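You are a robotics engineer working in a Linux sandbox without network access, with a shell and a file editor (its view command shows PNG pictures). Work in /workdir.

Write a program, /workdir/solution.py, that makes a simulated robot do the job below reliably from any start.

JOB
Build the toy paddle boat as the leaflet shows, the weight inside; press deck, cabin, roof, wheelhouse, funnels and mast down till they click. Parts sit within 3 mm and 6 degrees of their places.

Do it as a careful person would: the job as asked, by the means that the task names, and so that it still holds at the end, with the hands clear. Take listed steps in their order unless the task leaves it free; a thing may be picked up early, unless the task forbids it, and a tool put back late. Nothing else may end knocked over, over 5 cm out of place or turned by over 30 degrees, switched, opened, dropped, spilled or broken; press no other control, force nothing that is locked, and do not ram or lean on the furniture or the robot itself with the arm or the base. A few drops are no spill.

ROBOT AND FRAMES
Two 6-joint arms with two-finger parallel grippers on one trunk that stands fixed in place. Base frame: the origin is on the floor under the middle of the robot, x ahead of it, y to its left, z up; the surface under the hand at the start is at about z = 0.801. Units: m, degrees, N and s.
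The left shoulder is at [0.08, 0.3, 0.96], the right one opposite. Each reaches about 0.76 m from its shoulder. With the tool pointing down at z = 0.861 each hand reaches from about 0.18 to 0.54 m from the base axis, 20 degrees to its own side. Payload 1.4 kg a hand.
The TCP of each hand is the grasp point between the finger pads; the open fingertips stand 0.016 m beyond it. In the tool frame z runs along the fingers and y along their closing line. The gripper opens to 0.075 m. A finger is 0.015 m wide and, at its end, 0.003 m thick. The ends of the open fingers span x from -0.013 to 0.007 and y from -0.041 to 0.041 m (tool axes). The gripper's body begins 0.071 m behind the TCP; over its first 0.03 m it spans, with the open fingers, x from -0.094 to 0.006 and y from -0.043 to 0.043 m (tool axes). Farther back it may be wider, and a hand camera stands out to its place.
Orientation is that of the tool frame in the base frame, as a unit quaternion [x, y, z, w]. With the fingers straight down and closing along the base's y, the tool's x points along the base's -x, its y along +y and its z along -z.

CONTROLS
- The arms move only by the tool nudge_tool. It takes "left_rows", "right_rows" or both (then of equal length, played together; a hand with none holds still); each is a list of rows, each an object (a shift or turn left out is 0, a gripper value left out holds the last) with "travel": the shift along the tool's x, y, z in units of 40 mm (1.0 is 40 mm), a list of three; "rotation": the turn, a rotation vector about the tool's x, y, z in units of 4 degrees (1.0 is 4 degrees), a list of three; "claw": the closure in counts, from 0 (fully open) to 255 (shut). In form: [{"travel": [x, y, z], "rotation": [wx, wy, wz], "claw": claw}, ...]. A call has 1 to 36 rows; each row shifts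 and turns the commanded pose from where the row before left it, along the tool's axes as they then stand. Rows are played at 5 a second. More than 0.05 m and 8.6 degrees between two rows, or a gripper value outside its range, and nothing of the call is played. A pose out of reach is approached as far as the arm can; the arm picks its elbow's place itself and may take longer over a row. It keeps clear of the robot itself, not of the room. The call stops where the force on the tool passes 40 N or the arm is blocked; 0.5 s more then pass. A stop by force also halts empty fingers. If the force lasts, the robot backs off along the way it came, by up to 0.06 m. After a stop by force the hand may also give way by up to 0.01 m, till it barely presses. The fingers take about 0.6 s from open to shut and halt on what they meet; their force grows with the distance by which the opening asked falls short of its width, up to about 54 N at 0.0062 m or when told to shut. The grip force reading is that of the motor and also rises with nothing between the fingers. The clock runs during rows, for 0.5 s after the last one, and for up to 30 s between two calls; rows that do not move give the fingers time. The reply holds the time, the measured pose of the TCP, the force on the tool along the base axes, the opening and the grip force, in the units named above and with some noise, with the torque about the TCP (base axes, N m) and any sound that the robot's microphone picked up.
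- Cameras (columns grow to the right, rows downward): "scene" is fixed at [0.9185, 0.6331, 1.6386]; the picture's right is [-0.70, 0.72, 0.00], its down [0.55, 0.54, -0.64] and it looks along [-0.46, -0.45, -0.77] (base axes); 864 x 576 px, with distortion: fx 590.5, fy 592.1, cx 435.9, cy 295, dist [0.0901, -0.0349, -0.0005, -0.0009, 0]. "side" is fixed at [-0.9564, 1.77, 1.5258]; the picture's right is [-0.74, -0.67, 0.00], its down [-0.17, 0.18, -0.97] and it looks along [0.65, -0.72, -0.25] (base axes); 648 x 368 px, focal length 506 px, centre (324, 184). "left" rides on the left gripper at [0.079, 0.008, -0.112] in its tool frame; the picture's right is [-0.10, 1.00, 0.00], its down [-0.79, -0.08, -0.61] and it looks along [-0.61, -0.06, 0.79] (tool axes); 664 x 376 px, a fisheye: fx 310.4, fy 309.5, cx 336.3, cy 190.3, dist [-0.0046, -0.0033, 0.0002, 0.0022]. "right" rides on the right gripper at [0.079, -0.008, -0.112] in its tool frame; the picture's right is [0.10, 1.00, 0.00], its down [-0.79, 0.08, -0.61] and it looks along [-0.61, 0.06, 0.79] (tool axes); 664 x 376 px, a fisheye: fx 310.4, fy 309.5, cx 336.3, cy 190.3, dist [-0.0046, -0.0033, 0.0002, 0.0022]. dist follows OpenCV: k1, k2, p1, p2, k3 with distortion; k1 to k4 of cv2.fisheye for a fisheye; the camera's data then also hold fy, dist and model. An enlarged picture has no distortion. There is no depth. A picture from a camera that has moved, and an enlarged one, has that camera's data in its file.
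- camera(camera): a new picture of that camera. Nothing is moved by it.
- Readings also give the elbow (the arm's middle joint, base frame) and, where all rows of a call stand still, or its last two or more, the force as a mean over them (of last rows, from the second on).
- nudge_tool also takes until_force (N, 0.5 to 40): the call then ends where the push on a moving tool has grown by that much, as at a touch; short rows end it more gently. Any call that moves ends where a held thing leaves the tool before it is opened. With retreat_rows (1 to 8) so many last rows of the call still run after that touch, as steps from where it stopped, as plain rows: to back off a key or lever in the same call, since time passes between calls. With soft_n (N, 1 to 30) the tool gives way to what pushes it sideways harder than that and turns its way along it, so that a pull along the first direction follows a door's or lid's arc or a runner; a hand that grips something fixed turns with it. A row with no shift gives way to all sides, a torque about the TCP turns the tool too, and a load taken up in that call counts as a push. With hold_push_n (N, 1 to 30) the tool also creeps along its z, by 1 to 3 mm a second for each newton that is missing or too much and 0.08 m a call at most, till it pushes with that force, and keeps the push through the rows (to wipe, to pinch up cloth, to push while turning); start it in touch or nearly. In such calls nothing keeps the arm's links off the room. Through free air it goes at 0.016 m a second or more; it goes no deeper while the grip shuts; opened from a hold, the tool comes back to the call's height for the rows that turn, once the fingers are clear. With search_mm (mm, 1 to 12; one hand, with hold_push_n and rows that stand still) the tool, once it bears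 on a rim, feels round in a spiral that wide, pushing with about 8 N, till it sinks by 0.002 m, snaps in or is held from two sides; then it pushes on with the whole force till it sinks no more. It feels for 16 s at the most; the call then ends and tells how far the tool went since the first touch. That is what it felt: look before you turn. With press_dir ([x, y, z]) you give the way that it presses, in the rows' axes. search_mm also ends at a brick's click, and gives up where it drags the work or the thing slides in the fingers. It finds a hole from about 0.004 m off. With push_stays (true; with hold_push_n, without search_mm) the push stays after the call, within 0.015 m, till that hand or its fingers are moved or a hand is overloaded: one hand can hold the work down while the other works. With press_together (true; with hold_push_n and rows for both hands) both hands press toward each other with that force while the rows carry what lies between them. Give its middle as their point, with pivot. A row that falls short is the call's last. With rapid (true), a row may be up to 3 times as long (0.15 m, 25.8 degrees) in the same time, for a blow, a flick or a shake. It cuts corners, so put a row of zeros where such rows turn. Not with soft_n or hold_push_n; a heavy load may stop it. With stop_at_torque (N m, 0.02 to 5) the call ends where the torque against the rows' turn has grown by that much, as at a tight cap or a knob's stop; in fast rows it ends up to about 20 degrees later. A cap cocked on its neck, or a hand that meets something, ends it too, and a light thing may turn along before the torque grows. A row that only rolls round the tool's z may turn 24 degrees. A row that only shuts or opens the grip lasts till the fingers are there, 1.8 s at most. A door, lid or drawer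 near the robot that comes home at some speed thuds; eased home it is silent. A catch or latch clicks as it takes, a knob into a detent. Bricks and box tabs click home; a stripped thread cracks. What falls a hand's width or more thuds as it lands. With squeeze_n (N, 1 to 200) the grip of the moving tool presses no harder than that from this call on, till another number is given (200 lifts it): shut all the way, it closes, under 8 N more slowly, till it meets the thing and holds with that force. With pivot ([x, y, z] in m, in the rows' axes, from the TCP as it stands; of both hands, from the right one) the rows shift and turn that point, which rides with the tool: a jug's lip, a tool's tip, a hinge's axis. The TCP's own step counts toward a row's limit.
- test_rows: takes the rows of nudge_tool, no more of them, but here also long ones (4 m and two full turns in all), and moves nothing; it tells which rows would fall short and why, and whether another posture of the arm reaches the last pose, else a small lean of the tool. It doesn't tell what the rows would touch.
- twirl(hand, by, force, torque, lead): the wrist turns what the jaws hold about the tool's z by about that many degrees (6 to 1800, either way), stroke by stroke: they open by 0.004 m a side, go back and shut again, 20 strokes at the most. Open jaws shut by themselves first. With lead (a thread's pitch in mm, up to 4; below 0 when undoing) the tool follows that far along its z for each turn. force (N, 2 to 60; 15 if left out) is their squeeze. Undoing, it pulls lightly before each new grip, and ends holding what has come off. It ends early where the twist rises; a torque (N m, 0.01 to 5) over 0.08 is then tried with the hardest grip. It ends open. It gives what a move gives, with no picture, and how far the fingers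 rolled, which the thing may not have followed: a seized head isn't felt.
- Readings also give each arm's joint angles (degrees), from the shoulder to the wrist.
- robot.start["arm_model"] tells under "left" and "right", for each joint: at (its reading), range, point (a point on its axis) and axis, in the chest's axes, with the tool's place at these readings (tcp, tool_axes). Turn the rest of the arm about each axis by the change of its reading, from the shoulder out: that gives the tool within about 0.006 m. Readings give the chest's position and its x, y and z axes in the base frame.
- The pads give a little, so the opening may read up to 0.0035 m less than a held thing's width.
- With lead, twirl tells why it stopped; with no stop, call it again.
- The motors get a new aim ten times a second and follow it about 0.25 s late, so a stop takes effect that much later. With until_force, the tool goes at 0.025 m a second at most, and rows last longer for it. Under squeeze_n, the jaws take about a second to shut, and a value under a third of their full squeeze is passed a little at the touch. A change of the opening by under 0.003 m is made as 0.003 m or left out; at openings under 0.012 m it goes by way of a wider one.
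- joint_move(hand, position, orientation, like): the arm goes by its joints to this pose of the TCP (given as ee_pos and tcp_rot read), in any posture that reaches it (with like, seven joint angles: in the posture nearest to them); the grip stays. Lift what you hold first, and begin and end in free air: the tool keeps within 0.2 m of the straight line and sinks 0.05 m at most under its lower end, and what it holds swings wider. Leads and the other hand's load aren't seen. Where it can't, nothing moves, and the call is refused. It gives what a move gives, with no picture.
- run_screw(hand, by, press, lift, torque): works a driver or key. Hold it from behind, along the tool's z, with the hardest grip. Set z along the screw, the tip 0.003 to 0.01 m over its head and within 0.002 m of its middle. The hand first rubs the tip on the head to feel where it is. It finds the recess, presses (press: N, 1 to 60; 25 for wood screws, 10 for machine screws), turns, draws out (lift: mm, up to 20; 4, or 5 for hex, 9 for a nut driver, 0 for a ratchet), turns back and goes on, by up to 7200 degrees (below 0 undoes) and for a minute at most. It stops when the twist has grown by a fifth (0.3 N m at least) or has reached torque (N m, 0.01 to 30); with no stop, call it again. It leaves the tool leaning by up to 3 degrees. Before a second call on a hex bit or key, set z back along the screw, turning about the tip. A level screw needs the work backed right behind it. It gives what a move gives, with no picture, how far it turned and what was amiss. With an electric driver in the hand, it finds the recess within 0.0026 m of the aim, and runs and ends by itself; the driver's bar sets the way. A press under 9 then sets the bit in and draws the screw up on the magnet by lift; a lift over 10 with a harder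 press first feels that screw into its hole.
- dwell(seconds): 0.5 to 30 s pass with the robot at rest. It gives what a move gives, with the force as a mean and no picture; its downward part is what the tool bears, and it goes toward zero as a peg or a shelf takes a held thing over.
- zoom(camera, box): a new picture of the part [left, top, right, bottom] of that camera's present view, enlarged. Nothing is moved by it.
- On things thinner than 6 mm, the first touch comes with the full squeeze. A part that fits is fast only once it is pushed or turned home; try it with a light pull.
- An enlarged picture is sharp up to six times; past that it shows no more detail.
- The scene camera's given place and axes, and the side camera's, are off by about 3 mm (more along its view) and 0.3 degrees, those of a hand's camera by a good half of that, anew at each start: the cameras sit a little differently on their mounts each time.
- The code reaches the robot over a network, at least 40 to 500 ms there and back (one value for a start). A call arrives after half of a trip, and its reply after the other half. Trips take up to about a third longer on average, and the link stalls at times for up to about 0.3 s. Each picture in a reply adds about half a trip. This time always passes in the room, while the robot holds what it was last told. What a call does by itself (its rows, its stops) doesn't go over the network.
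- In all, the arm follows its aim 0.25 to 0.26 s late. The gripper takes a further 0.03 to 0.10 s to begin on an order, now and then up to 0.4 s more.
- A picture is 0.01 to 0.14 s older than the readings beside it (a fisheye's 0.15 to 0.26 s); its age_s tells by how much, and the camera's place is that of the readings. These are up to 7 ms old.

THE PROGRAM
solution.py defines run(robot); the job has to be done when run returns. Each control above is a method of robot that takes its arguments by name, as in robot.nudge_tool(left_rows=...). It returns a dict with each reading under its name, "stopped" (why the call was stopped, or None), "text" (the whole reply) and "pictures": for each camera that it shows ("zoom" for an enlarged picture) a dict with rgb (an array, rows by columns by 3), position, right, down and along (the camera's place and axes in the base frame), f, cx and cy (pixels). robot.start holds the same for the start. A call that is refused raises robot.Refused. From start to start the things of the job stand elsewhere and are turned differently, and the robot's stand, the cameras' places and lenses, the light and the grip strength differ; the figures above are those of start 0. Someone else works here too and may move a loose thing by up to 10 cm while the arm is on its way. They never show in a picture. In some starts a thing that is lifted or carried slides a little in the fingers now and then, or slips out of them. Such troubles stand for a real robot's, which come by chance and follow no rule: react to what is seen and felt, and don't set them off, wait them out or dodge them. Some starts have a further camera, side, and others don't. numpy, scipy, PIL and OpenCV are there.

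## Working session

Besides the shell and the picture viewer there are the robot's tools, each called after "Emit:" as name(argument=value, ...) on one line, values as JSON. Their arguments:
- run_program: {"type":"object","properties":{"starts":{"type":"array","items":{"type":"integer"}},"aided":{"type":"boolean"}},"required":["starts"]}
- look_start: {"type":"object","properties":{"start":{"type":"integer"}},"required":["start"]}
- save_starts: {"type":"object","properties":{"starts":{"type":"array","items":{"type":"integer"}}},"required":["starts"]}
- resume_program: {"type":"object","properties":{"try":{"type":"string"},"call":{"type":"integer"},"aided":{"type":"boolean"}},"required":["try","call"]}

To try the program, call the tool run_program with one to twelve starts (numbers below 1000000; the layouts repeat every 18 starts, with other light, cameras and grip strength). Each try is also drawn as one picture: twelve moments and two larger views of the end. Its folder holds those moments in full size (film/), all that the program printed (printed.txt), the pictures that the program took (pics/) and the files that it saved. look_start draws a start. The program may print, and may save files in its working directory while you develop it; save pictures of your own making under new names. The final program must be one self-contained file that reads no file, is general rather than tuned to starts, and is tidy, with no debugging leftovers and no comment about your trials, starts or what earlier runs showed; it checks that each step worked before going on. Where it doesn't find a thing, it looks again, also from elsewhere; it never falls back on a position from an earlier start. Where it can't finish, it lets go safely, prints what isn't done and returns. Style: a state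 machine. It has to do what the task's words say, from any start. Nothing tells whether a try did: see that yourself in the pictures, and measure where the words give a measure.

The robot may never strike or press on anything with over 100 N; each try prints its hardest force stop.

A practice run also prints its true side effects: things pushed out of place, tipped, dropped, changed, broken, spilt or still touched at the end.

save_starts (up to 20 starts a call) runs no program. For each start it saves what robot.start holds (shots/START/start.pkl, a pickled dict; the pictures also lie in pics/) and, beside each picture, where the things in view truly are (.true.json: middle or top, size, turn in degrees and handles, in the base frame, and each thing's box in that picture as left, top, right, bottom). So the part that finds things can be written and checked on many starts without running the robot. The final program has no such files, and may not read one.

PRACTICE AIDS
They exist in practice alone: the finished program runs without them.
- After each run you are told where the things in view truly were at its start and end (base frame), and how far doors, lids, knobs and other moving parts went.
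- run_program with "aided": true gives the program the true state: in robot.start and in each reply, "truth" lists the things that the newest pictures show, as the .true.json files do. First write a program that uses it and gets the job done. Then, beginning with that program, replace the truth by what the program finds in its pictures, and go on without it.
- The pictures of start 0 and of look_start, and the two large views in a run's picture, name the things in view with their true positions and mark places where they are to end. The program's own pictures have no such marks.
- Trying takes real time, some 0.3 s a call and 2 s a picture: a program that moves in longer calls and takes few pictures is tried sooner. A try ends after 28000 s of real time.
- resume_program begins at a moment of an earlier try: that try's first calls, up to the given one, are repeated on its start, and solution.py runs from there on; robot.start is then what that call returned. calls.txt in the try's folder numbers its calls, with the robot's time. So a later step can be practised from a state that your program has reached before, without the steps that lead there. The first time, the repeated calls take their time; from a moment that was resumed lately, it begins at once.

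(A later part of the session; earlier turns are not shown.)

```bash
cd /workdir; cat src/e_colour.py src/f_view.py src/g_fit.py src/j_arm.py
```

```text
from d_shapes import *  # build: drop


# ----------------------------------------------------------------------------
# Colours. A tint is the logarithm of red and of blue over green, with the picture balanced on the mat
# ----------------------------------------------------------------------------

MAT_COLOUR = np.array([76, 92, 92], np.float32)
TINT_LOW, TINT_STEP, TINT_COUNT = np.array([(-1.6, -2.8, 2.0), (0.025, 0.03, 0.25), (160, 128, 16)], np.float32)

# Paint, palest tint, deepest tint, how far a tint may lie off the line between them, range of brightness
SHADES = [(RED, (0.5, -0.08), (2.2, -0.9), 0.15, (15, 400)),
          (ORANGE, (0.52, -0.7), (0.8, -2.6), 0.09, (25, 400)),
          (YELLOW, (0.16, -0.7), (0.36, -2.8), 0.1, (30, 400)),
          (GREEN, (-0.25, -0.33), (-1.4, -1.5), 0.12, (10, 400)),
          (BLUE, (-0.3, 0.25), (-1.4, 0.75), 0.09, (20, 400)),
          (WHITE, (0.0, -0.06), (0.09, -0.2), 0.04, (60, 400)),
          (NAVY, (-0.1, 0.1), (0.08, -0.1), 0.08, (0, 55)),
          (STEEL, (0.03, -0.08), (0.13, -0.24), 0.045, (40, 140)),
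          (STEEL, (-0.18, 0.05), (0.25, -0.42), 0.05, (20, 60)),
          (MAT, (-0.21, 0.05), (-0.14, -0.06), 0.045, (30, 180)),
          (BLACK, (0.0, -0.05), (0.16, -0.25), 0.06, (0, 75)),
          (BEIGE, (0.15, -0.27), (0.3, -0.5), 0.045, (50, 400))]


def tints(colours):
    logs = np.log(colours + np.float32(8))
    red, green, blue = logs[..., 0], logs[..., 1], logs[..., 2]
    return red - green, blue - green, np.maximum(np.maximum(red, green), blue)


def colour_codes(colours):
    """Each colour's column in LIKENESS."""
    code = 0
    for value, low, step, count in zip(tints(colours), TINT_LOW, TINT_STEP, TINT_COUNT):
        code = code * int(count) + np.clip((value - low) / step, 0, count - 1).astype(np.int32)
    return code


def likeness_table():
    """For each paint and colour code, from 0 to 1, how well they agree."""
    red, blue, bright = [low + step * (np.arange(count) + 0.5) for low, step, count in zip(TINT_LOW, TINT_STEP, TINT_COUNT)]
    tint = np.stack(np.meshgrid(red, blue, indexing="ij"), -1)
    table = np.zeros((OTHER + 1, *TINT_COUNT.astype(int)), np.float32)
    for paint, pale, deep, width, limits in SHADES:
        line, (darkest, brightest) = np.subtract(deep, pale), np.log(np.add(limits, 8))
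        along = np.clip((tint - pale) @ line / (line @ line), 0, 1)
        off = ((tint - pale - along[..., None] * line) ** 2).sum(-1, keepdims=True) / (width**2 + 2 / np.exp(2 * bright))
        beyond = (bright - np.clip(bright, darkest, brightest)) / 0.3
        table[paint] = np.maximum(table[paint], (1 + (off + beyond**2) / 4) ** -2)
    table /= np.maximum(table.max(0), 0.25)
    table[OTHER] = 1 - table[:WHITE].max(0)
    return table.reshape(len(table), -1)


LIKENESS = likeness_table()
GROUND_LIKENESS = np.maximum([LIKENESS[[MAT, BEIGE]].max(0), LIKENESS[MAT]], 0.3)


def balance(rgb):
    """The gains that give the mat in this picture its usual colour."""
    colours = rgb[::6, ::6].reshape(-1, 3)
    red, blue, bright = tints(colours)
    mat = colours[(red < -0.08) & (red > -0.33) & (abs(blue) < 0.16) & (bright > 3.6)]
    if len(mat) < 150:
        return np.ones(3, np.float32)
    gain = MAT_COLOUR / np.median(mat, 0).astype(np.float32)
    return gain * np.clip(gain[1], 0.7, 1.4) / gain[1]
from e_colour import *  # build: drop


# ----------------------------------------------------------------------------
# Frames, what is believed about them, and camera views
# ----------------------------------------------------------------------------

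class Frame:
    """A pose in a parent frame (or in the world), and the shape that rides on it."""

    def __init__(self, local, parent=None, shape=None):
        self.local, self.parent, self.shape = local, parent, shape

    @property
    def pose(self):
        return self.local if self.parent is None else self.parent.pose @ self.local

    @property
    def centre(self):
        return apply(self.pose, self.shape.centre)

    def lineage(self):
        return [self] + (self.parent.lineage() if self.parent else [])

    def move(self, step):
        self.local = nudged(self.local, step)

    def put(self, where, parent):
        self.local, self.parent = where if parent is None else inverse(parent.pose) @ where, parent


class JointErrors:
    """By how much an arm's six joints stand off their readings. A belief treats it as a frame."""

    def __init__(self):
        self.local = np.zeros(6)

    def move(self, step):
        self.local = self.local + step


class Belief:
    """The joint covariance of the steps (in its parent's axes) by which each of some frames may be off."""

    def __init__(self):
        self.slots, self.covariance = {}, np.zeros((0, 0))

    def reset(self, frame, sigma, sources=None):
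        """Give the frame an error of its own, on top of the errors of the sources times their gains."""
        if frame not in self.slots:
            self.slots[frame] = len(self.covariance) + np.arange(6)
            self.covariance = np.pad(self.covariance, (0, 6))
        change = np.eye(len(self.covariance))
        change[self.slots[frame]] = 0
        for source, gain in (sources or {}).items():
            change[np.ix_(self.slots[frame], self.slots[source])] = gain
        self.covariance = change @ self.covariance @ change.T
        self.loosen(frame, sigma)

    def loosen(self, frame, sigma, gain=np.eye(6)):
        self.covariance[np.ix_(self.slots[frame], self.slots[frame])] += gain * sigma**2 @ gain.T

    def save(self):
        return [frame.local for frame in self.slots], self.covariance.copy()

    def restore(self, saved):
        for frame, local in zip(self.slots, saved[0]):
            frame.local = local
        self.covariance = saved[1].copy()


def camera_pose(picture):
    axes = np.array([picture["right"], picture["down"], picture["along"]], float).T
    return pose(Rotation.from_matrix(axes).as_matrix(), picture["position"])


class View:
    """An undistorted picture, the frame of its camera and the pieces of the robot as they then stood."""

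    def __init__(self, picture, frame, blockers):
        self.rgb = np.ascontiguousarray(picture["rgb"])
        self.size, self.gain = np.array(self.rgb.shape[1::-1]), balance(self.rgb)
        self.focal, self.middle = picture["f"], np.array([picture["cx"], picture["cy"]]) - 0.5
        self.frame, self.blockers = frame, blockers
        self.call, self.arm_name = TR["calls"], TR.get("arm")  # dev
        self.codes = colour_codes(cv2.GaussianBlur(self.rgb, (3, 3), 0.7) * self.gain)
        self.open = self.ground = None

    @property
    def eye(self):
        return self.frame.pose[:3, 3]

    def freeze(self, anchor):
        """Tie the view to the anchor instead of the arms, so that it stays right when they move on."""
        self.frame, *self.blockers = [Frame(inverse(anchor.pose) @ frame.pose, anchor, frame.shape)
                                      for frame in (self.frame, *self.blockers)]
        return self

    def project(self, points):
        """Pixels and depths of points in the world."""
        local = apply(inverse(self.frame.pose), points)
        depth = np.maximum(local[..., 2], 5 * MM)
        return local[..., :2] * (self.focal / depth)[..., None] + self.middle, depth

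    def rays(self, pixels):
        """Directions in the world, each of depth one."""
        flat = (np.asarray(pixels) - self.middle) / self.focal
        return np.concatenate([flat, np.ones_like(flat[..., :1])], -1) @ self.frame.pose[:3, :3].T

    def holds(self, pixels, margin=0):
        return ((pixels >= margin) & (pixels <= self.size - 1 - margin)).all(-1)

    def cast(self, pixels, bodies):
        """Depth and paint of what should show at each pixel."""
        return cast(self.eye, self.rays(pixels), list(bodies) + self.blockers)

    def silhouette(self, bodies):
        filled = np.zeros(self.codes.shape, np.uint8)
        for body in bodies:
            for piece in body.shape.pieces:
                pixels, depth = self.project(apply(body.pose, piece))
                if depth.max() > 0.03:
                    cv2.fillConvexPoly(filled, cv2.convexHull(pixels.round().astype(np.int32)), 1)
        return filled

    def mask(self, board, bodies):
        """Note which pixels are taken up neither by these bodies nor by the robot, and how much each looks like bare ground."""
        self.open = np.pad(1 - cv2.dilate(self.silhouette([*bodies, *self.blockers]), None)[1:-1, 1:-1], 1)
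        self.ground = GROUND_LIKENESS[cv2.erode(self.silhouette([board]), None, iterations=4), self.codes]

    def sample(self, points):
        """Colour code, likeness to bare ground, openness (0 or 1) and depth where points in the world show."""
        pixels, depth = self.project(points)
        pixels = np.clip(pixels + 0.5, 0, self.size - 1).astype(np.int32)
        index = pixels[..., 1] * self.size[0] + pixels[..., 0]
        return self.codes.take(index), self.ground.take(index), self.open.take(index), depth


def cast(origin, rays, bodies):
    """For each ray: how many of its lengths away it meets the first of the bodies, and the paint there."""
    depth, paint = np.full(len(rays), np.inf), np.full(len(rays), OTHER)
    for body in bodies:
        back = inverse(body.pose)
        reach, face = body.shape.cast(apply(back, origin), rays @ back[:3, :3].T)
        nearer = reach < depth
        depth[nearer], paint[nearer] = reach[nearer], body.shape.paints[face[nearer]]
    return depth, paint
from f_view import *  # build: drop


# ----------------------------------------------------------------------------
# Fitting the edges of the models to pictures
# ----------------------------------------------------------------------------

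FINEST_REACH, LEAST_FIRST_REACH = 0.5 * MM, 4 * MM


class Outline:
    """The edges of one body that should show in one view, and where the picture has them."""

    def __init__(self, view, body, bodies):
        self.view, self.body = view, body
        shape = body.shape
        eye = apply(inverse(body.pose), view.eye)
        facing = (shape.normals @ eye > shape.offsets)[shape.edge_faces]
        self.index = np.flatnonzero((facing[:, 0] != facing[:, 1]) | (facing[:, 0] & shape.edge_sharp))
        pixels, depth, across, run = self.place()
        keep = np.flatnonzero(view.holds(pixels, 4) & (depth > 0.03))
        if len(keep):
            covered = np.cumsum(run[keep])
            keep = keep[np.diff(covered // max(3, covered[-1] / 200), prepend=0) > 0]
            pixels, aside = pixels[keep], 0.4 * across[keep]
            reach, paint = view.cast(np.vstack([pixels - aside, pixels + aside]), bodies)
            reach, paint = reach.reshape(2, -1), paint.reshape(2, -1)
            shown = reach.max(0) > depth[keep] - MM
            keep, self.paints, self.behind = keep[shown], paint[:, shown], (reach > reach[::-1])[:, shown]
            self.border = (self.paints[0] != self.paints[1]) | (self.paints[0] == STEEL)
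        self.index = self.index[keep]

    def place(self):
        """Pixel, depth, unit normal and length in pixels of each piece of edge."""
        where, shape = self.body.pose, self.body.shape
        self.points = apply(where, shape.edge_points[self.index])
        ends = self.points + shape.edge_runs[self.index] @ where[:3, :3].T
        (pixels, ends), (depth, _) = self.view.project(np.stack([self.points, ends]))
        return pixels, depth, unit(ends - pixels)[:, ::-1] * (1, -1), np.linalg.norm(ends - pixels, axis=1)

    def match(self, reach):
        """Look across each piece of edge, up to reach metres, for the step in colour that suits it best."""
        view = self.view
        pixels, depth, across, _ = self.place()
        self.scale = view.focal / depth
        span = max(reach * self.scale.mean(), 2.0)
        stride = max(1.0, span / 20)
        count = int(span / stride) + 5
        steps = np.arange(-count, count + 1) * stride
        line = pixels[:, None] + steps[:, None] * across[:, None]
        strip = np.concatenate([line + k * across[:, None, ::-1] * (1, -1) for k in (-1.5, 0, 1.5)])
        colours = cv2.remap(view.rgb, strip.astype(np.float32), None, cv2.INTER_LINEAR, borderMode=cv2.BORDER_REPLICATE)
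        colours = colours.reshape(3, len(pixels), -1, 3).mean(0, dtype=np.float32)
        slope, steps = np.linalg.norm(colours[:, 3:-1] - colours[:, 1:-3], axis=2), steps[3:-3]
        before, here, after = slope[:, :-2], slope[:, 1:-1], slope[:, 2:]
        floor = 4 + 0.04 * colours[:, 3:-3].max(2)
        codes = colour_codes(colours * view.gain)
        codes = np.array([[codes[:, :-6], codes[:, 6:]], [codes[:, 1:-5], codes[:, 5:-1]]])
        like, swapped = (LIKENESS[paints[..., None], codes] for paints in (self.paints, self.paints[::-1]))
        fits = 0.1 + 0.9 * np.maximum(like, 0.7 * (self.behind & self.border)[..., None] * (1 - swapped)).max(0)
        merit = here**2 / (here**2 + floor**2) * fits.prod(0) * ((here >= before) & (here > after))
        nearness = 1 / (1 + (steps / span) ** 2)
        best = (np.arange(len(pixels)), np.argmax(merit * nearness**2 * here**0.3, 1))
        before, here, after = before[best], here[best], after[best]
        peak = np.clip((after - before) / np.maximum(4 * here - 2 * (before + after), 1e-6), -1, 1)
        self.found = pixels + (steps[best[1]] + stride * peak)[:, None] * across
        self.across, self.merit, self.span = across, merit[best], span
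        self.trust = self.merit * np.where(self.border, 1, (self.paints[0] != BLACK) * (0.4 if reach < 2.5 * MM else 0.05))

    def derivative(self, belief):
        """The slots of the frames that move these edges in the picture, and how far each step moves each piece."""
        _, depth, across, _ = self.place()
        camera = self.view.frame.pose
        local = apply(inverse(camera), self.points)
        pull = np.c_[across, -(across * local[:, :2]).sum(1) / depth] @ camera[:3, :3].T
        carriers, holders = self.body.lineage(), self.view.frame.lineage()
        slots, columns = [], []
        for frame in carriers + holders:
            sign = (frame in carriers) - (frame in holders)
            if sign and frame in belief.slots:
                axes = np.eye(3) if frame.parent is None else frame.parent.pose[:3, :3]
                columns += [sign * pull @ axes, sign * np.cross(self.points - frame.pose[:3, 3], pull) @ axes]
                slots.append(belief.slots[frame])
        return np.concatenate(slots), np.hstack(columns)

    def doubt(self, belief):
        """How far the edges may lie from where they are believed, in metres."""
        slots, derivative = self.derivative(belief)
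        return math.sqrt((derivative @ belief.covariance[np.ix_(slots, slots)] * derivative).sum(1).mean())

    def misses(self):
        return ((self.place()[0] - self.found) * self.across).sum(1)

    def agreement(self):
        """For each piece of edge, from 0 to 1, how well the picture shows it where it should be."""
        slack = np.maximum(0.9, 0.35 * MM * self.scale)
        return self.merit * np.exp(-0.5 * (self.misses() / slack) ** 2)


def fit(belief, views, targets, bodies):
    """Move the belief's frames till the targets' edges lie on the pictures' edges; returns the outlines."""
    stiffness = np.linalg.inv(belief.covariance)
    system, total, reaches, edges, widest = stiffness, np.zeros(len(stiffness)), {}, [], math.inf
    for stage in range(12):
        if stage > 2 and widest < 1.5 * FINEST_REACH:
            break
        if stage < 2 or widest > 2 * MM:
            edges = [Outline(view, body, bodies) for view in views for body in targets]
            edges = [outline for outline in edges if len(outline.index) >= 4]
        widest = 0
        for outline in edges:
            key = outline.view, outline.body
            reaches[key] = reaches.get(key) or max(2.5 * outline.doubt(belief), LEAST_FIRST_REACH)
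            reach = max(reaches[key] * 0.55**stage, FINEST_REACH)
            outline.match(reach)
            widest = max(widest, reach)
        for tolerance in (0.8, 0.35):
            system, slope = stiffness.copy(), stiffness @ total
            for outline in edges:
                miss, (slots, derivative) = outline.misses(), outline.derivative(belief)
                noise = ((0.15 * outline.span / outline.scale) ** 2 + (0.1 * MM) ** 2) * (1 + len(miss) / 20)
                weight = outline.trust / (1 + (miss / (tolerance * outline.span)) ** 2) ** 2 / noise
                system[np.ix_(slots, slots)] += derivative.T @ (derivative * weight[:, None])
                slope[slots] += derivative.T @ (miss / outline.scale * weight)
            step = np.linalg.solve(system, -slope)
            total += step
            for frame, slot in belief.slots.items():
                frame.move(step[slot])
    covariance = np.linalg.inv(system)
    belief.covariance = (covariance + covariance.T) / 2
    return edges


def showing(edges, body):
    """How many pieces of the body's border should show."""
    return sum(outline.border.sum() for outline in edges if outline.body is body)


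def agreement(edges, body):
    """From 0 to 1, how well the pictures bear out the body's edges. Those within one paint often show faintly."""
    found, expected = 0, 4
    for outline in edges:
        if outline.body is body:
            found += outline.agreement() @ np.where(outline.border, 1, 0.6)
            expected += np.where(outline.border, 1, 0.35).sum()
    return found / expected
from i_find import *  # build: drop


# ----------------------------------------------------------------------------
# An arm: its readings, and where its hand and camera truly are
# ----------------------------------------------------------------------------

OPEN = 0.075
FINGER_SHAPES, PALM_SHAPE = {way: finger_shape(way) for way in (1, -1)}, palm_shape()
FOREARM_SHAPE = Shape(prism(circle(40, sides=8), 0, FOREARM / MM, OTHER), spacing=100)
WRIST_SHAPE = Shape(prism(circle(48, sides=8), -35, WRIST_LINK / MM + 30, BLACK), spacing=100)
JOINT_PLAY = np.radians([0.2, 0.2, 0.25, 0.4, 0.4, 0.25])
JOINT_STIFFNESS = np.array([80, 85, 75, 10, 10, 10])

# Balls that enclose the hand: middle in tool axes and radius, in millimetres
HAND_BALLS = np.array([(-5, 38, -5, 24), (-5, -38, -5, 24), (-20, 45, -50, 38), (-20, -45, -50, 38), (-65, 40, -75, 42),
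                       (-65, -40, -75, 42), (-35, 0, -100, 50), (-44, 0, -165, 50), (35, 0, -113, 25), (79, 0, -112, 24)]) * MM
BALL_RADII = np.r_[HAND_BALLS[:, 3], np.full(8, 0.052)]


class Arm:
    def __init__(self, name, belief, start):
        self.name, self.belief = name, belief
        self.base, self.hand = Frame(pose(position=arm_base(name))), Frame(np.eye(4), shape=PALM_SHAPE)
        self.fingers = [Frame(np.eye(4), self.hand, shape) for shape in FINGER_SHAPES.values()]
        self.offsets, self.play = JointErrors(), JointErrors()
        self.read(start)
        self.lens = start["pictures"][name]
        self.mount = inverse(forward(name, self.q)[0]) @ camera_pose(self.lens)
        self.camera = Frame(self.mount, self.hand)
        self.aim = self.target = self.last_seen = self.q
        self.trim, self.held = np.zeros(6), None
        belief.reset(self.base, spread([10, 5, 5], 0.7))
        belief.reset(self.offsets, np.radians([0.5, 1.2, 1.5, 2.5, 2, 2]))
        belief.reset(self.play, JOINT_PLAY)
        belief.reset(self.camera, spread(2, 0.2))
        self.predict()

    def read(self, reply):
        def reading(key):
            return np.array(reply[f"{self.name}_{key}"])

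        self.q = solve_joints(self.name, pose(Rotation.from_quat(reading("tcp_rot")).as_matrix(), reading("ee_pos")))[0]
        self.width, self.force = float(reading("width")), reading("force")
        self.hand.local = self.tool(self.q)
        for way, finger in zip(FINGER_SHAPES, self.fingers):
            finger.local = pose(position=way * Y * self.width / 2)

    def read_picture(self, picture):
        self.q = solve_joints(self.name, camera_pose(picture) @ inverse(self.mount))[0]
        self.hand.local = self.tool(self.q)

    def predict(self):
        """Tell the belief how sure the hand's pose is after the moves since the last picture."""
        moved_by = abs(self.q - self.last_seen).max()
        kept = math.exp(-moved_by / (30 * DEG)) * (0.9 if moved_by > 0.2 * DEG else 0.98)
        self.play.local, self.last_seen = kept * self.play.local, self.q
        self.hand.local = self.tool(self.q)
        by_joints, by_base = jacobian(self.name, self.q), np.eye(6)
        by_base[:3, 3:] = -skew(self.hand.local[:3, 3] - self.base.local[:3, 3])
        self.belief.reset(self.play, JOINT_PLAY * math.sqrt(1 - kept**2), {self.play: kept * np.eye(6)})
        self.belief.reset(self.hand, spread(0.15, 0.06), {self.offsets: by_joints, self.play: by_joints, self.base: by_base})

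    @property
    def to_world(self):
        return self.base.local @ pose(position=-arm_base(self.name))

    @property
    def errors(self):
        return self.offsets.local + self.play.local

    def tool(self, q):
        """Where the tool truly is at these joint readings."""
        return self.to_world @ forward(self.name, q + self.errors)[0]

    def joints(self, tool):
        """The joint readings that bring the tool truly there, and their room to the limits."""
        return solve_joints(self.name, inverse(self.to_world) @ tool, self.errors)

    def nearest_joints(self, tool):
        return np.clip(self.joints(tool)[0], JOINT_LOW, JOINT_HIGH)

    def balls(self, q):
        """The middles of balls that enclose the hand, the forearm (four) and the upper arm (four)."""
        tool, points, _ = forward(self.name, q + self.errors)
        shoulder, elbow, wrist = points[..., 1:2, :], points[..., 2:3, :], points[..., 3:4, :]
        along = np.arange(4)[:, None] / 4
        middles = [apply(tool, HAND_BALLS[:, :3]), wrist + (elbow - wrist) * along, elbow + (shoulder - elbow) * along]
        return apply(self.to_world, np.concatenate(middles, -2))

    def links(self):
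        """The forearm and the wrist as bodies."""
        points = apply(self.to_world, forward(self.name, self.q + self.errors)[1])
        return [Frame(pose(turn_between(Z, end - start), start), shape=shape)
                for shape, start, end in zip((FOREARM_SHAPE, WRIST_SHAPE), points[2:], points[3:])]

    def box_round(self, point, radius):
        """The part of the hand camera's fisheye picture that holds a ball."""
        local = apply(inverse(self.camera.pose), point)
        size = np.array(self.lens["rgb"].shape[1::-1])
        middle = unit(local[:2]) * angle_between(local, Z) * self.lens["f"] + (self.lens["cx"], self.lens["cy"])
        half = np.clip(math.atan2(radius, length(local)) * self.lens["f"], 56, 260) * np.array([1, 0.5])
        middle = np.clip(middle, half, size - half)
        return [int(round(edge)) for edge in (*(middle - half), *(middle + half))]
```

```bash
cd /workdir; cat src/k_world.py src/l_plan.py
```

```text
from j_arm import *  # build: drop


# ----------------------------------------------------------------------------
# What the robot knows of its work place
# ----------------------------------------------------------------------------

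SURE, DOUBTFUL, LIKELY, ABSENT = 0.55, 0.42, 0.33, 0.25
EASIEST_FIRST = [HULL, DECK, ROOF, WHEEL, CABIN, WHEELHOUSE, FUNNEL, RING, MAST, FLAG, WEIGHT]


class World:
    def __init__(self, start):
        self.belief = Belief()
        self.arms = [Arm(name, self.belief, start) for name in SIDE]
        self.board = Frame(np.eye(4), shape=board_shape())
        self.fittings = Frame(np.eye(4), self.board, fittings_shape())
        self.backdrop = Frame(np.eye(4), self.board, backdrop_shape())
        self.hull = Part(HULL)
        self.parts = [self.hull]
        for kind, support, seat in LEAFLET:
            self.parts.append(Part(kind, next(part for part in self.parts if part.kind is support), seat))
        self.album = []

    @property
    def has_board(self):
        return self.board in self.belief.slots

    def knows(self, part):
        return not isinstance(part.lineage()[-1], Part)

    @property
    def known(self):
        return [part for part in self.parts if self.knows(part)]

    @property
    def missing(self):
        return [part for kind in EASIEST_FIRST for part in self.parts if part.kind is kind and part.parent is None]

    def other(self, arm):
        return self.arms[arm is self.arms[0]]

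    def place(self, part, where, parent, sigma):
        part.put(where, parent)
        self.belief.reset(part, sigma)

    def view(self, arm, picture):
        arm.read_picture(picture)
        TR["arm"] = arm.name  # dev
        other = self.other(arm)
        return View(picture, arm.camera, [arm.hand, *arm.fingers, other.hand, *other.fingers, *other.links()])

    def gauge_camera(self, arm, view):
        """Find how the camera sits on its mount from where it shows its own fingers."""
        edges = fit(self.belief, [view], arm.fingers, [])
        trace_look(self, [view], edges); trace("mount", mmdeg(difference(arm.camera.local, arm.mount)))  # dev

    def locate_board(self, views):
        where = find_board(views, self.board)
        if where is not None:
            self.board.local = where
            self.belief.reset(self.board, spread([15, 25, 10], [0.01, 0.01, 3]))

    def unsettle(self, part):
        self.belief.loosen(part, spread([5, 5, 1.5], [3, 3, 10]) if part.parent is self.board else spread(4, 9))

    def forget(self, part):
        if all(arm.held is not part for arm in self.arms):
            part.put(part.pose, None)

    def update(self, views):
        """Bring arms, board and known parts into line with new views; returns the outlines.

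        A part that doesn't show where it should gets more freedom, and if that doesn't help it is looked for anew.
        """
        for arm in self.arms:
            arm.predict()
        self.belief.loosen(self.board, spread([0.4, 0.4, 0.02], [0, 0, 0.05]))
        for part in self.known:
            self.belief.loosen(part, spread([0.6, 0.6, 0.1], [0.1, 0.1, 0.6]) if part.parent is self.board else spread(0.12, 0.2))
        for least, remedy in ((DOUBTFUL, self.unsettle), (ABSENT, self.forget), (0, None)):
            before, bodies = self.belief.save(), [self.board, *self.known]
            edges = fit(self.belief, views, bodies, bodies)
            amiss = [part for part in self.known if not part.done and showing(edges, part) > 50 and agreement(edges, part) < least]
            if not amiss:
                break
            trace("   amiss", [(nm(p), round(agreement(edges, p), 2)) for p in amiss])  # dev
            self.belief.restore(before)
            for part in amiss:
                remedy(part)
        trace_look(self, views, edges)  # dev
        self.album = self.album[-6:] + [view.freeze(self.board) for view in views]
        return edges

    def spot(self, part, views, least):
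        """Look for a loose part in the views, and take note of it if it shows well enough."""
        riders = [body for body in self.parts if part in body.lineage()]
        bodies = [self.board, self.fittings, *[body for body in self.known if body not in riders]]
        sighting = find_part(joined_kind(riders) if riders[1:] else part.kind, views, self.board, bodies)
        trace("  spot", nm(part), sighting and ("%.2f" % sighting.quality, (inverse(self.board.pose) @ sighting.pose)[:3, 3] / MM, sighting.pose[2, :3]))  # dev
        if sighting is None or sighting.quality < least:
            return None
        self.place(part, sighting.pose, self.board, sighting.sigma)
        return sighting
from k_world import *  # build: drop


# ----------------------------------------------------------------------------
# Planning: free room, routes, viewpoints and grips
# ----------------------------------------------------------------------------

TRUNK_FRONT = 0.135


def hand_corners(width):
    """The hand's outermost points in tool axes."""
    fingers = [shape.corners + way * Y * width / 2 + Z * MM for way, shape in FINGER_SHAPES.items()]
    return np.vstack([*fingers, PALM_SHAPE.corners])


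def hand_skin(width):
    fingers = [shape.edge_points[::5] + way * Y * width / 2 for way, shape in FINGER_SHAPES.items()]
    return np.vstack([hand_corners(width), *fingers, PALM_SHAPE.edge_points])


class Room:
    """What is in an arm's way at the moment, but for the part that it is after."""

    def __init__(self, world, arm, but=None):
        self.arm, self.backdrop, self.to_board = arm, world.backdrop.shape, inverse(world.board.pose)
        bodies = [world.fittings] + [part for part in world.known if part not in (but, arm.held)]
        self.skins = [(body.centre, body.shape.radius, apply(body.pose, body.shape.skin)) for body in bodies]
        self.other_balls = world.other(arm).balls(world.other(arm).q)

    def points_near(self, middle, radius):
        near = [skin for centre, size, skin in self.skins if length(centre - middle) < radius + size + FAR]
        return np.vstack([np.zeros((0, 3)), *near])

    def height(self, points):
        """How far the lowest of the points is above the board or the counter."""
        points = apply(self.to_board, points)
        return (points[..., 2] - ground_height(points * 0.97)).min(-1)

    def hand_gap(self, tool, width):
        """How far the hand is from the parts and from what stands behind the board."""
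        points = apply(inverse(tool), self.points_near(apply(tool, (0, 0, -0.08)), 0.12))
        gaps = [shape.gap(points - way * Y * width / 2) for way, shape in FINGER_SHAPES.items()]
        behind = self.backdrop.gap(apply(self.to_board @ tool, hand_skin(width)))
        return min(*gaps, PALM_SHAPE.gap(points) - 2 * MM, behind)

    def arm_gap(self, q, with_other=True):
        """For each posture, how far the arm is from the trunk, from itself, from the counter and from the other arm."""
        balls, count = self.arm.balls(q), len(HAND_BALLS)

        def apart(these, radii, those, their_radii):
            distances = np.linalg.norm(these[..., :, None, :] - those[..., None, :, :], axis=-1)
            return (distances - radii[:, None] - their_radii).min((-1, -2))

        hand, radii = balls[..., :count, :], BALL_RADII[:count]
        gaps = [(hand[..., 0] - radii).min(-1) - TRUNK_FRONT, apart(hand, radii, balls[..., -4:, :], BALL_RADII[-4:]),
                self.height(balls[..., count:-4, :]) - 0.05]
        if with_other:
            gaps.append(apart(balls, BALL_RADII, self.other_balls, BALL_RADII))
        return np.min(gaps, 0)

    def gap(self, q):
        """How far the arm, and what it holds, is from everything in one posture."""
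        arm, tool = self.arm, self.arm.tool(q)
        gaps = [self.arm_gap(q), self.hand_gap(tool, arm.width), self.height(apply(tool, hand_corners(arm.width)))]
        if arm.held:
            shape, where = arm.held.shape, tool @ arm.held.local
            corners, near = apply(where, shape.corners), self.points_near(apply(where, shape.centre), shape.radius)
            gaps += [shape.gap(apply(inverse(where), near)), self.height(corners), self.backdrop.gap(apply(self.to_board, corners))]
        return min(gaps)


def straight(start, goal, pitch=0.015):
    """Poses along the straight way, without the start."""
    step = difference(goal, start)
    count = 1 + int(max(length(step[:3]) / pitch, length(step[3:]) / (8.2 * DEG)))
    return nudged(start, step * np.arange(1, count + 1)[:, None] / count)


def route(room, goal):
    """The lowest free way to the goal's joints, and by how much it comes too close to something, if it does."""
    arm = room.arm
    first, last = arm.tool(arm.q), arm.tool(goal)
    along = np.linspace(0, 1, 2 + int(max(abs(goal - arm.q).max() / (7 * DEG), length(last[:3, 3] - first[:3, 3]) / 0.028)))[:, None]
    swing = arm.tool(arm.q + along * (goal - arm.q))
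    line = pose(swing[:, :3, :3], first[:3, 3] + along * (last[:3, 3] - first[:3, 3]))
    ends, best = [(first[:3, 3], room.gap(arm.q)), (last[:3, 3], room.gap(goal))], (None, math.inf)
    for rise, across in itertools.product((0, 0.03, 0.06, 0.09, 0.13, 0.18, 0.25), (line, swing)):
        across = across.copy()
        across[:, 2, 3] = np.maximum(across[:, 2, 3], min(first[2, 3], last[2, 3]) + rise)
        way = arm.nearest_joints(np.concatenate([straight(first, across[0]), across[1:], straight(across[-1], last)]))
        tools, shortfall = arm.tool(way), 0
        for k in RANDOM.permutation(len(way)):
            wanted = min(15 * MM, *[gap - 2 * MM + 0.15 * length(tools[k, :3, 3] - end) for end, gap in ends])
            shortfall = max(shortfall, wanted - room.gap(way[k]))
            if shortfall > best[1]:
                break
        best = min(best, (way, shortfall), key=lambda choice: choice[1])
        if not shortfall:
            break
    return best


def viewpoints(room, point, distances, elevations):
    """Postures in which the hand's camera looks at the point past its fingers, and the camera's place in each."""
    arm, sight = room.arm, turn(-Y * 16 * DEG) @ Z
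    azimuth, elevation, roll, distance = grid(np.arange(-135, 136, 15), elevations, (-25, 0, 25), distances).reshape(-1, 4).T
    rotations = (axis_turns(2, azimuth * DEG) @ axis_turns(1, (elevation - 74) * DEG) @ FINGERS_DOWN
                 @ turn(sight * roll[:, None] * DEG))
    eyes = point - distance[:, None] * (rotations @ sight)
    q, reach = arm.joints(pose(rotations, eyes - rotations @ arm.camera.local[:3, 3]))
    free = (reach > 3 * DEG) & (room.arm_gap(q) > 0.03)
    return q[free], eyes[free]


@dataclass
class Grip:
    """The tool's pose in a part's frame, and the opening with which the hand comes and goes."""
    tool: np.ndarray
    width: float
    opening: float
    cost: float

    def fits(self, width):
        return -4.5 * MM < width - self.width < 3 * MM


@cache
def grips_of(kind):
    """Every way of holding a part of this kind in which the hand touches it with the pads alone."""
    grips = []
    for hold, angle, way, depth in itertools.product(kind.holds, range(0, 360, 15), (1, -1), (2, 7, 11)):
        closing = way * hold.closing
        along = turn(hold.closing * angle * DEG) @ (X if hold.closing[2] else Z)
        tool = pose(np.c_[np.cross(closing, along), closing, along], np.array(hold.point) * MM)
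        tool = tool @ pose(position=np.array([(15 - depth) / 4, 0, -depth]) * MM)
        width, opening = hold.width * MM, min((hold.width + 16) * MM, OPEN)
        twins = kind.turns @ tool
        if any(abs(twins - grip.tool).max((1, 2)).min() < 1e-5 for grip in grips):
            continue
        skin = apply(inverse(tool), kind.shape.skin)
        gaps = [shape.gap(skin - side * Y * half) for side, shape in FINGER_SHAPES.items() for half in (width / 2 + 2 * MM, opening / 2)]
        if min(gaps) > MM and PALM_SHAPE.gap(skin) > 6 * MM:
            grips.append(Grip(tool, width, opening, hold.cost + (depth / 15) ** 2))
    return grips


@dataclass
class Transfer:
    """One carry: the tool's pose in the part's frame, and the part's pose on the frame that it is brought to."""
    arm: Arm
    grip: Grip
    grasp: np.ndarray
    onto: Frame
    place: np.ndarray

    @property
    def goal(self):
        return self.onto.pose @ self.place


def free_places(world, part):
    """Poses in which the part can be put down on the board to be taken anew."""
    pitch, corner = 4 * MM, np.array([-0.3, -0.6, 0])

    def cells(points):
        return tuple(np.moveaxis(np.clip((points - corner)[..., :2] / pitch, 0, (149, 299)).astype(int), -1, 0))

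    room, kind = Room(world, world.arms[0], part), part.kind
    free = np.ones((150, 300), np.uint8)
    free[cells(apply(room.to_board, room.points_near(world.board.pose[:3, 3], 1)))] = 0
    free[cells(np.r_[BOARD_HALF * MM, 0])[0]:] = 0
    free = cv2.distanceTransform(cv2.morphologyEx(free, cv2.MORPH_OPEN, None, iterations=2), cv2.DIST_L2, 3) * pitch
    spots, places = grid(np.arange(-0.085, 0.08, 0.01), np.arange(-0.39, 0.4, 0.01), [0]).reshape(-1, 3), []
    outline = part.shape.skin[::1 + len(part.shape.skin) // 150]
    for rest in kind.rests[kind.rests[:, 2, 2] > -0.9][:2]:
        for yaw in [0] if kind.is_round and rest[2, 2] > 0.9 else range(0, 360, 30):
            poses = pose(turn(Z * yaw * DEG), spots) @ rest
            gaps = free[cells(apply(poses, outline))].min(1)
            merit = np.where(gaps > 8 * MM, np.minimum(gaps, 0.04) - 0.1 * abs(spots[:, 0] + 0.04), -1)
            while merit.max() > -1:
                places.append(world.board.pose @ poses[merit.argmax()])
                merit[np.linalg.norm(spots - spots[merit.argmax()], axis=1) < 0.08] = -1
    return places


class GripPlanner:
    """Finds the cheapest chain of carries from where a part lies to its seat. Clearances are checked only as needed."""

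    REGRIP = 4.0

    def __init__(self, world, part, shunned):
        self.world, self.part, self.shunned = world, part, shunned
        self.rooms, self.grips = [Room(world, arm, part) for arm in world.arms], grips_of(part.kind)
        self.tools = part.kind.turns @ np.array([grip.tool for grip in self.grips])[:, None]
        self.corners = apply(self.tools, np.array([hand_corners(grip.opening) for grip in self.grips])[:, None])
        self.places = [part.pose, shifted(part.support.pose @ part.seat, Z * part.kind.drop)]
        self.costs, self.checked = [self.reach_costs(place) for place in self.places], set()

    def reach_costs(self, place):
        """By arm, grip and turn of the part: how awkward it is to hold the part so in this place."""
        tools = place @ self.tools
        heights = (self.corners @ place[2, :3]).min(-1) + place[2, 3] - self.world.board.pose[2, 3]
        above = heights > min(0, ground_height(apply(self.rooms[0].to_board, place[:3, 3]) * 1.1)) + 0.5 * MM
        costs = np.full((2, *above.shape), np.inf)
        for cost, arm in zip(costs, self.world.arms):
            reach = arm.joints(tools[above])[1] / DEG
            lean = np.arccos(np.clip(-tools[above][:, 2, 2], -1, 1))
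            cost[above] = np.where(reach > 1, 2.5 * np.maximum(1 - reach / 15, 0) ** 2 + 0.8 * lean**2, np.inf)
        return costs

    def crowding(self, place, side, grip, turned):
        """The cost of holding the part so for how close the hand comes to other things."""
        room, tool, grip = self.rooms[side], self.places[place] @ self.tools[grip, turned], self.grips[grip]
        above = shifted(tool, Z * (self.part.kind.depth + 4 * MM))
        q, reach = room.arm.joints(np.array([tool, above]))
        if reach.min() < 0 or room.arm_gap(q, False).min() < 0.01 or room.height(apply(tool, hand_corners(grip.opening))) < 0.5 * MM:
            return np.inf
        gap = min(room.hand_gap(tool, grip.opening), room.hand_gap(tool, grip.width),
                  room.hand_gap(shifted(tool, -0.04 * tool[:3, 2]), grip.opening))
        failures = sum(length(difference(tool, other) / spread(12, 12)) < 1 for other in self.shunned)
        return np.inf if gap < 0 else 2.5 * max(1 - gap / (7 * MM), 0) ** 2 + 1.5 * failures

    def cheapest_chain(self):
        """Its cost and its holds, as (place, side, grip, turn), two a carry."""
        costs = np.array(self.costs)
        links = costs.min(3).reshape(len(costs), -1)
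        fixed = np.tile([grip.cost + self.REGRIP for grip in self.grips], 2)
        total, came_from = np.r_[0, np.full(len(costs) - 1, np.inf)], {}
        for _ in range(4):
            taken = total[:, None] + links
            left = taken.min(0) + fixed + links
            for place in np.flatnonzero(left.min(1) < total):
                total[place], hold = left[place].min(), left[place].argmin()
                came_from[place] = taken[:, hold].argmin(), *divmod(hold, len(self.grips))
        chain, place = [], 1
        while place in came_from:
            before, side, grip = came_from[place]
            chain = [(end, side, grip, costs[end, side, grip].argmin()) for end in (before, place)] + chain
            place = before
        return total[1], chain

    def search(self):
        while True:
            cost, chain = self.cheapest_chain()
            fresh = [hold for hold in chain if hold not in self.checked]
            if not fresh:
                return cost, chain
            for place, *choice in fresh:
                self.costs[place][tuple(choice)] += self.crowding(place, *choice)
            self.checked.update(fresh)

    def first_transfer(self):
        cost, chain = self.search()
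        if cost > 2 * self.REGRIP + 1:
            self.places += free_places(self.world, self.part)
            self.costs += [self.reach_costs(place) for place in self.places[2:]]
            cost, chain = self.search()
        self.result = cost, chain  # build: drop
        if not chain:
            return None
        (_, side, grip, taken), (place, _, _, left) = chain[:2]
        turns = self.part.kind.turns
        onto, where = (self.part.support, self.part.seat) if place == 1 else (self.world.board, self.rooms[0].to_board @ self.places[place])
        return Transfer(self.world.arms[side], self.grips[grip], self.tools[grip, taken], onto,
                        where @ turns[left] @ inverse(turns[taken]))
```

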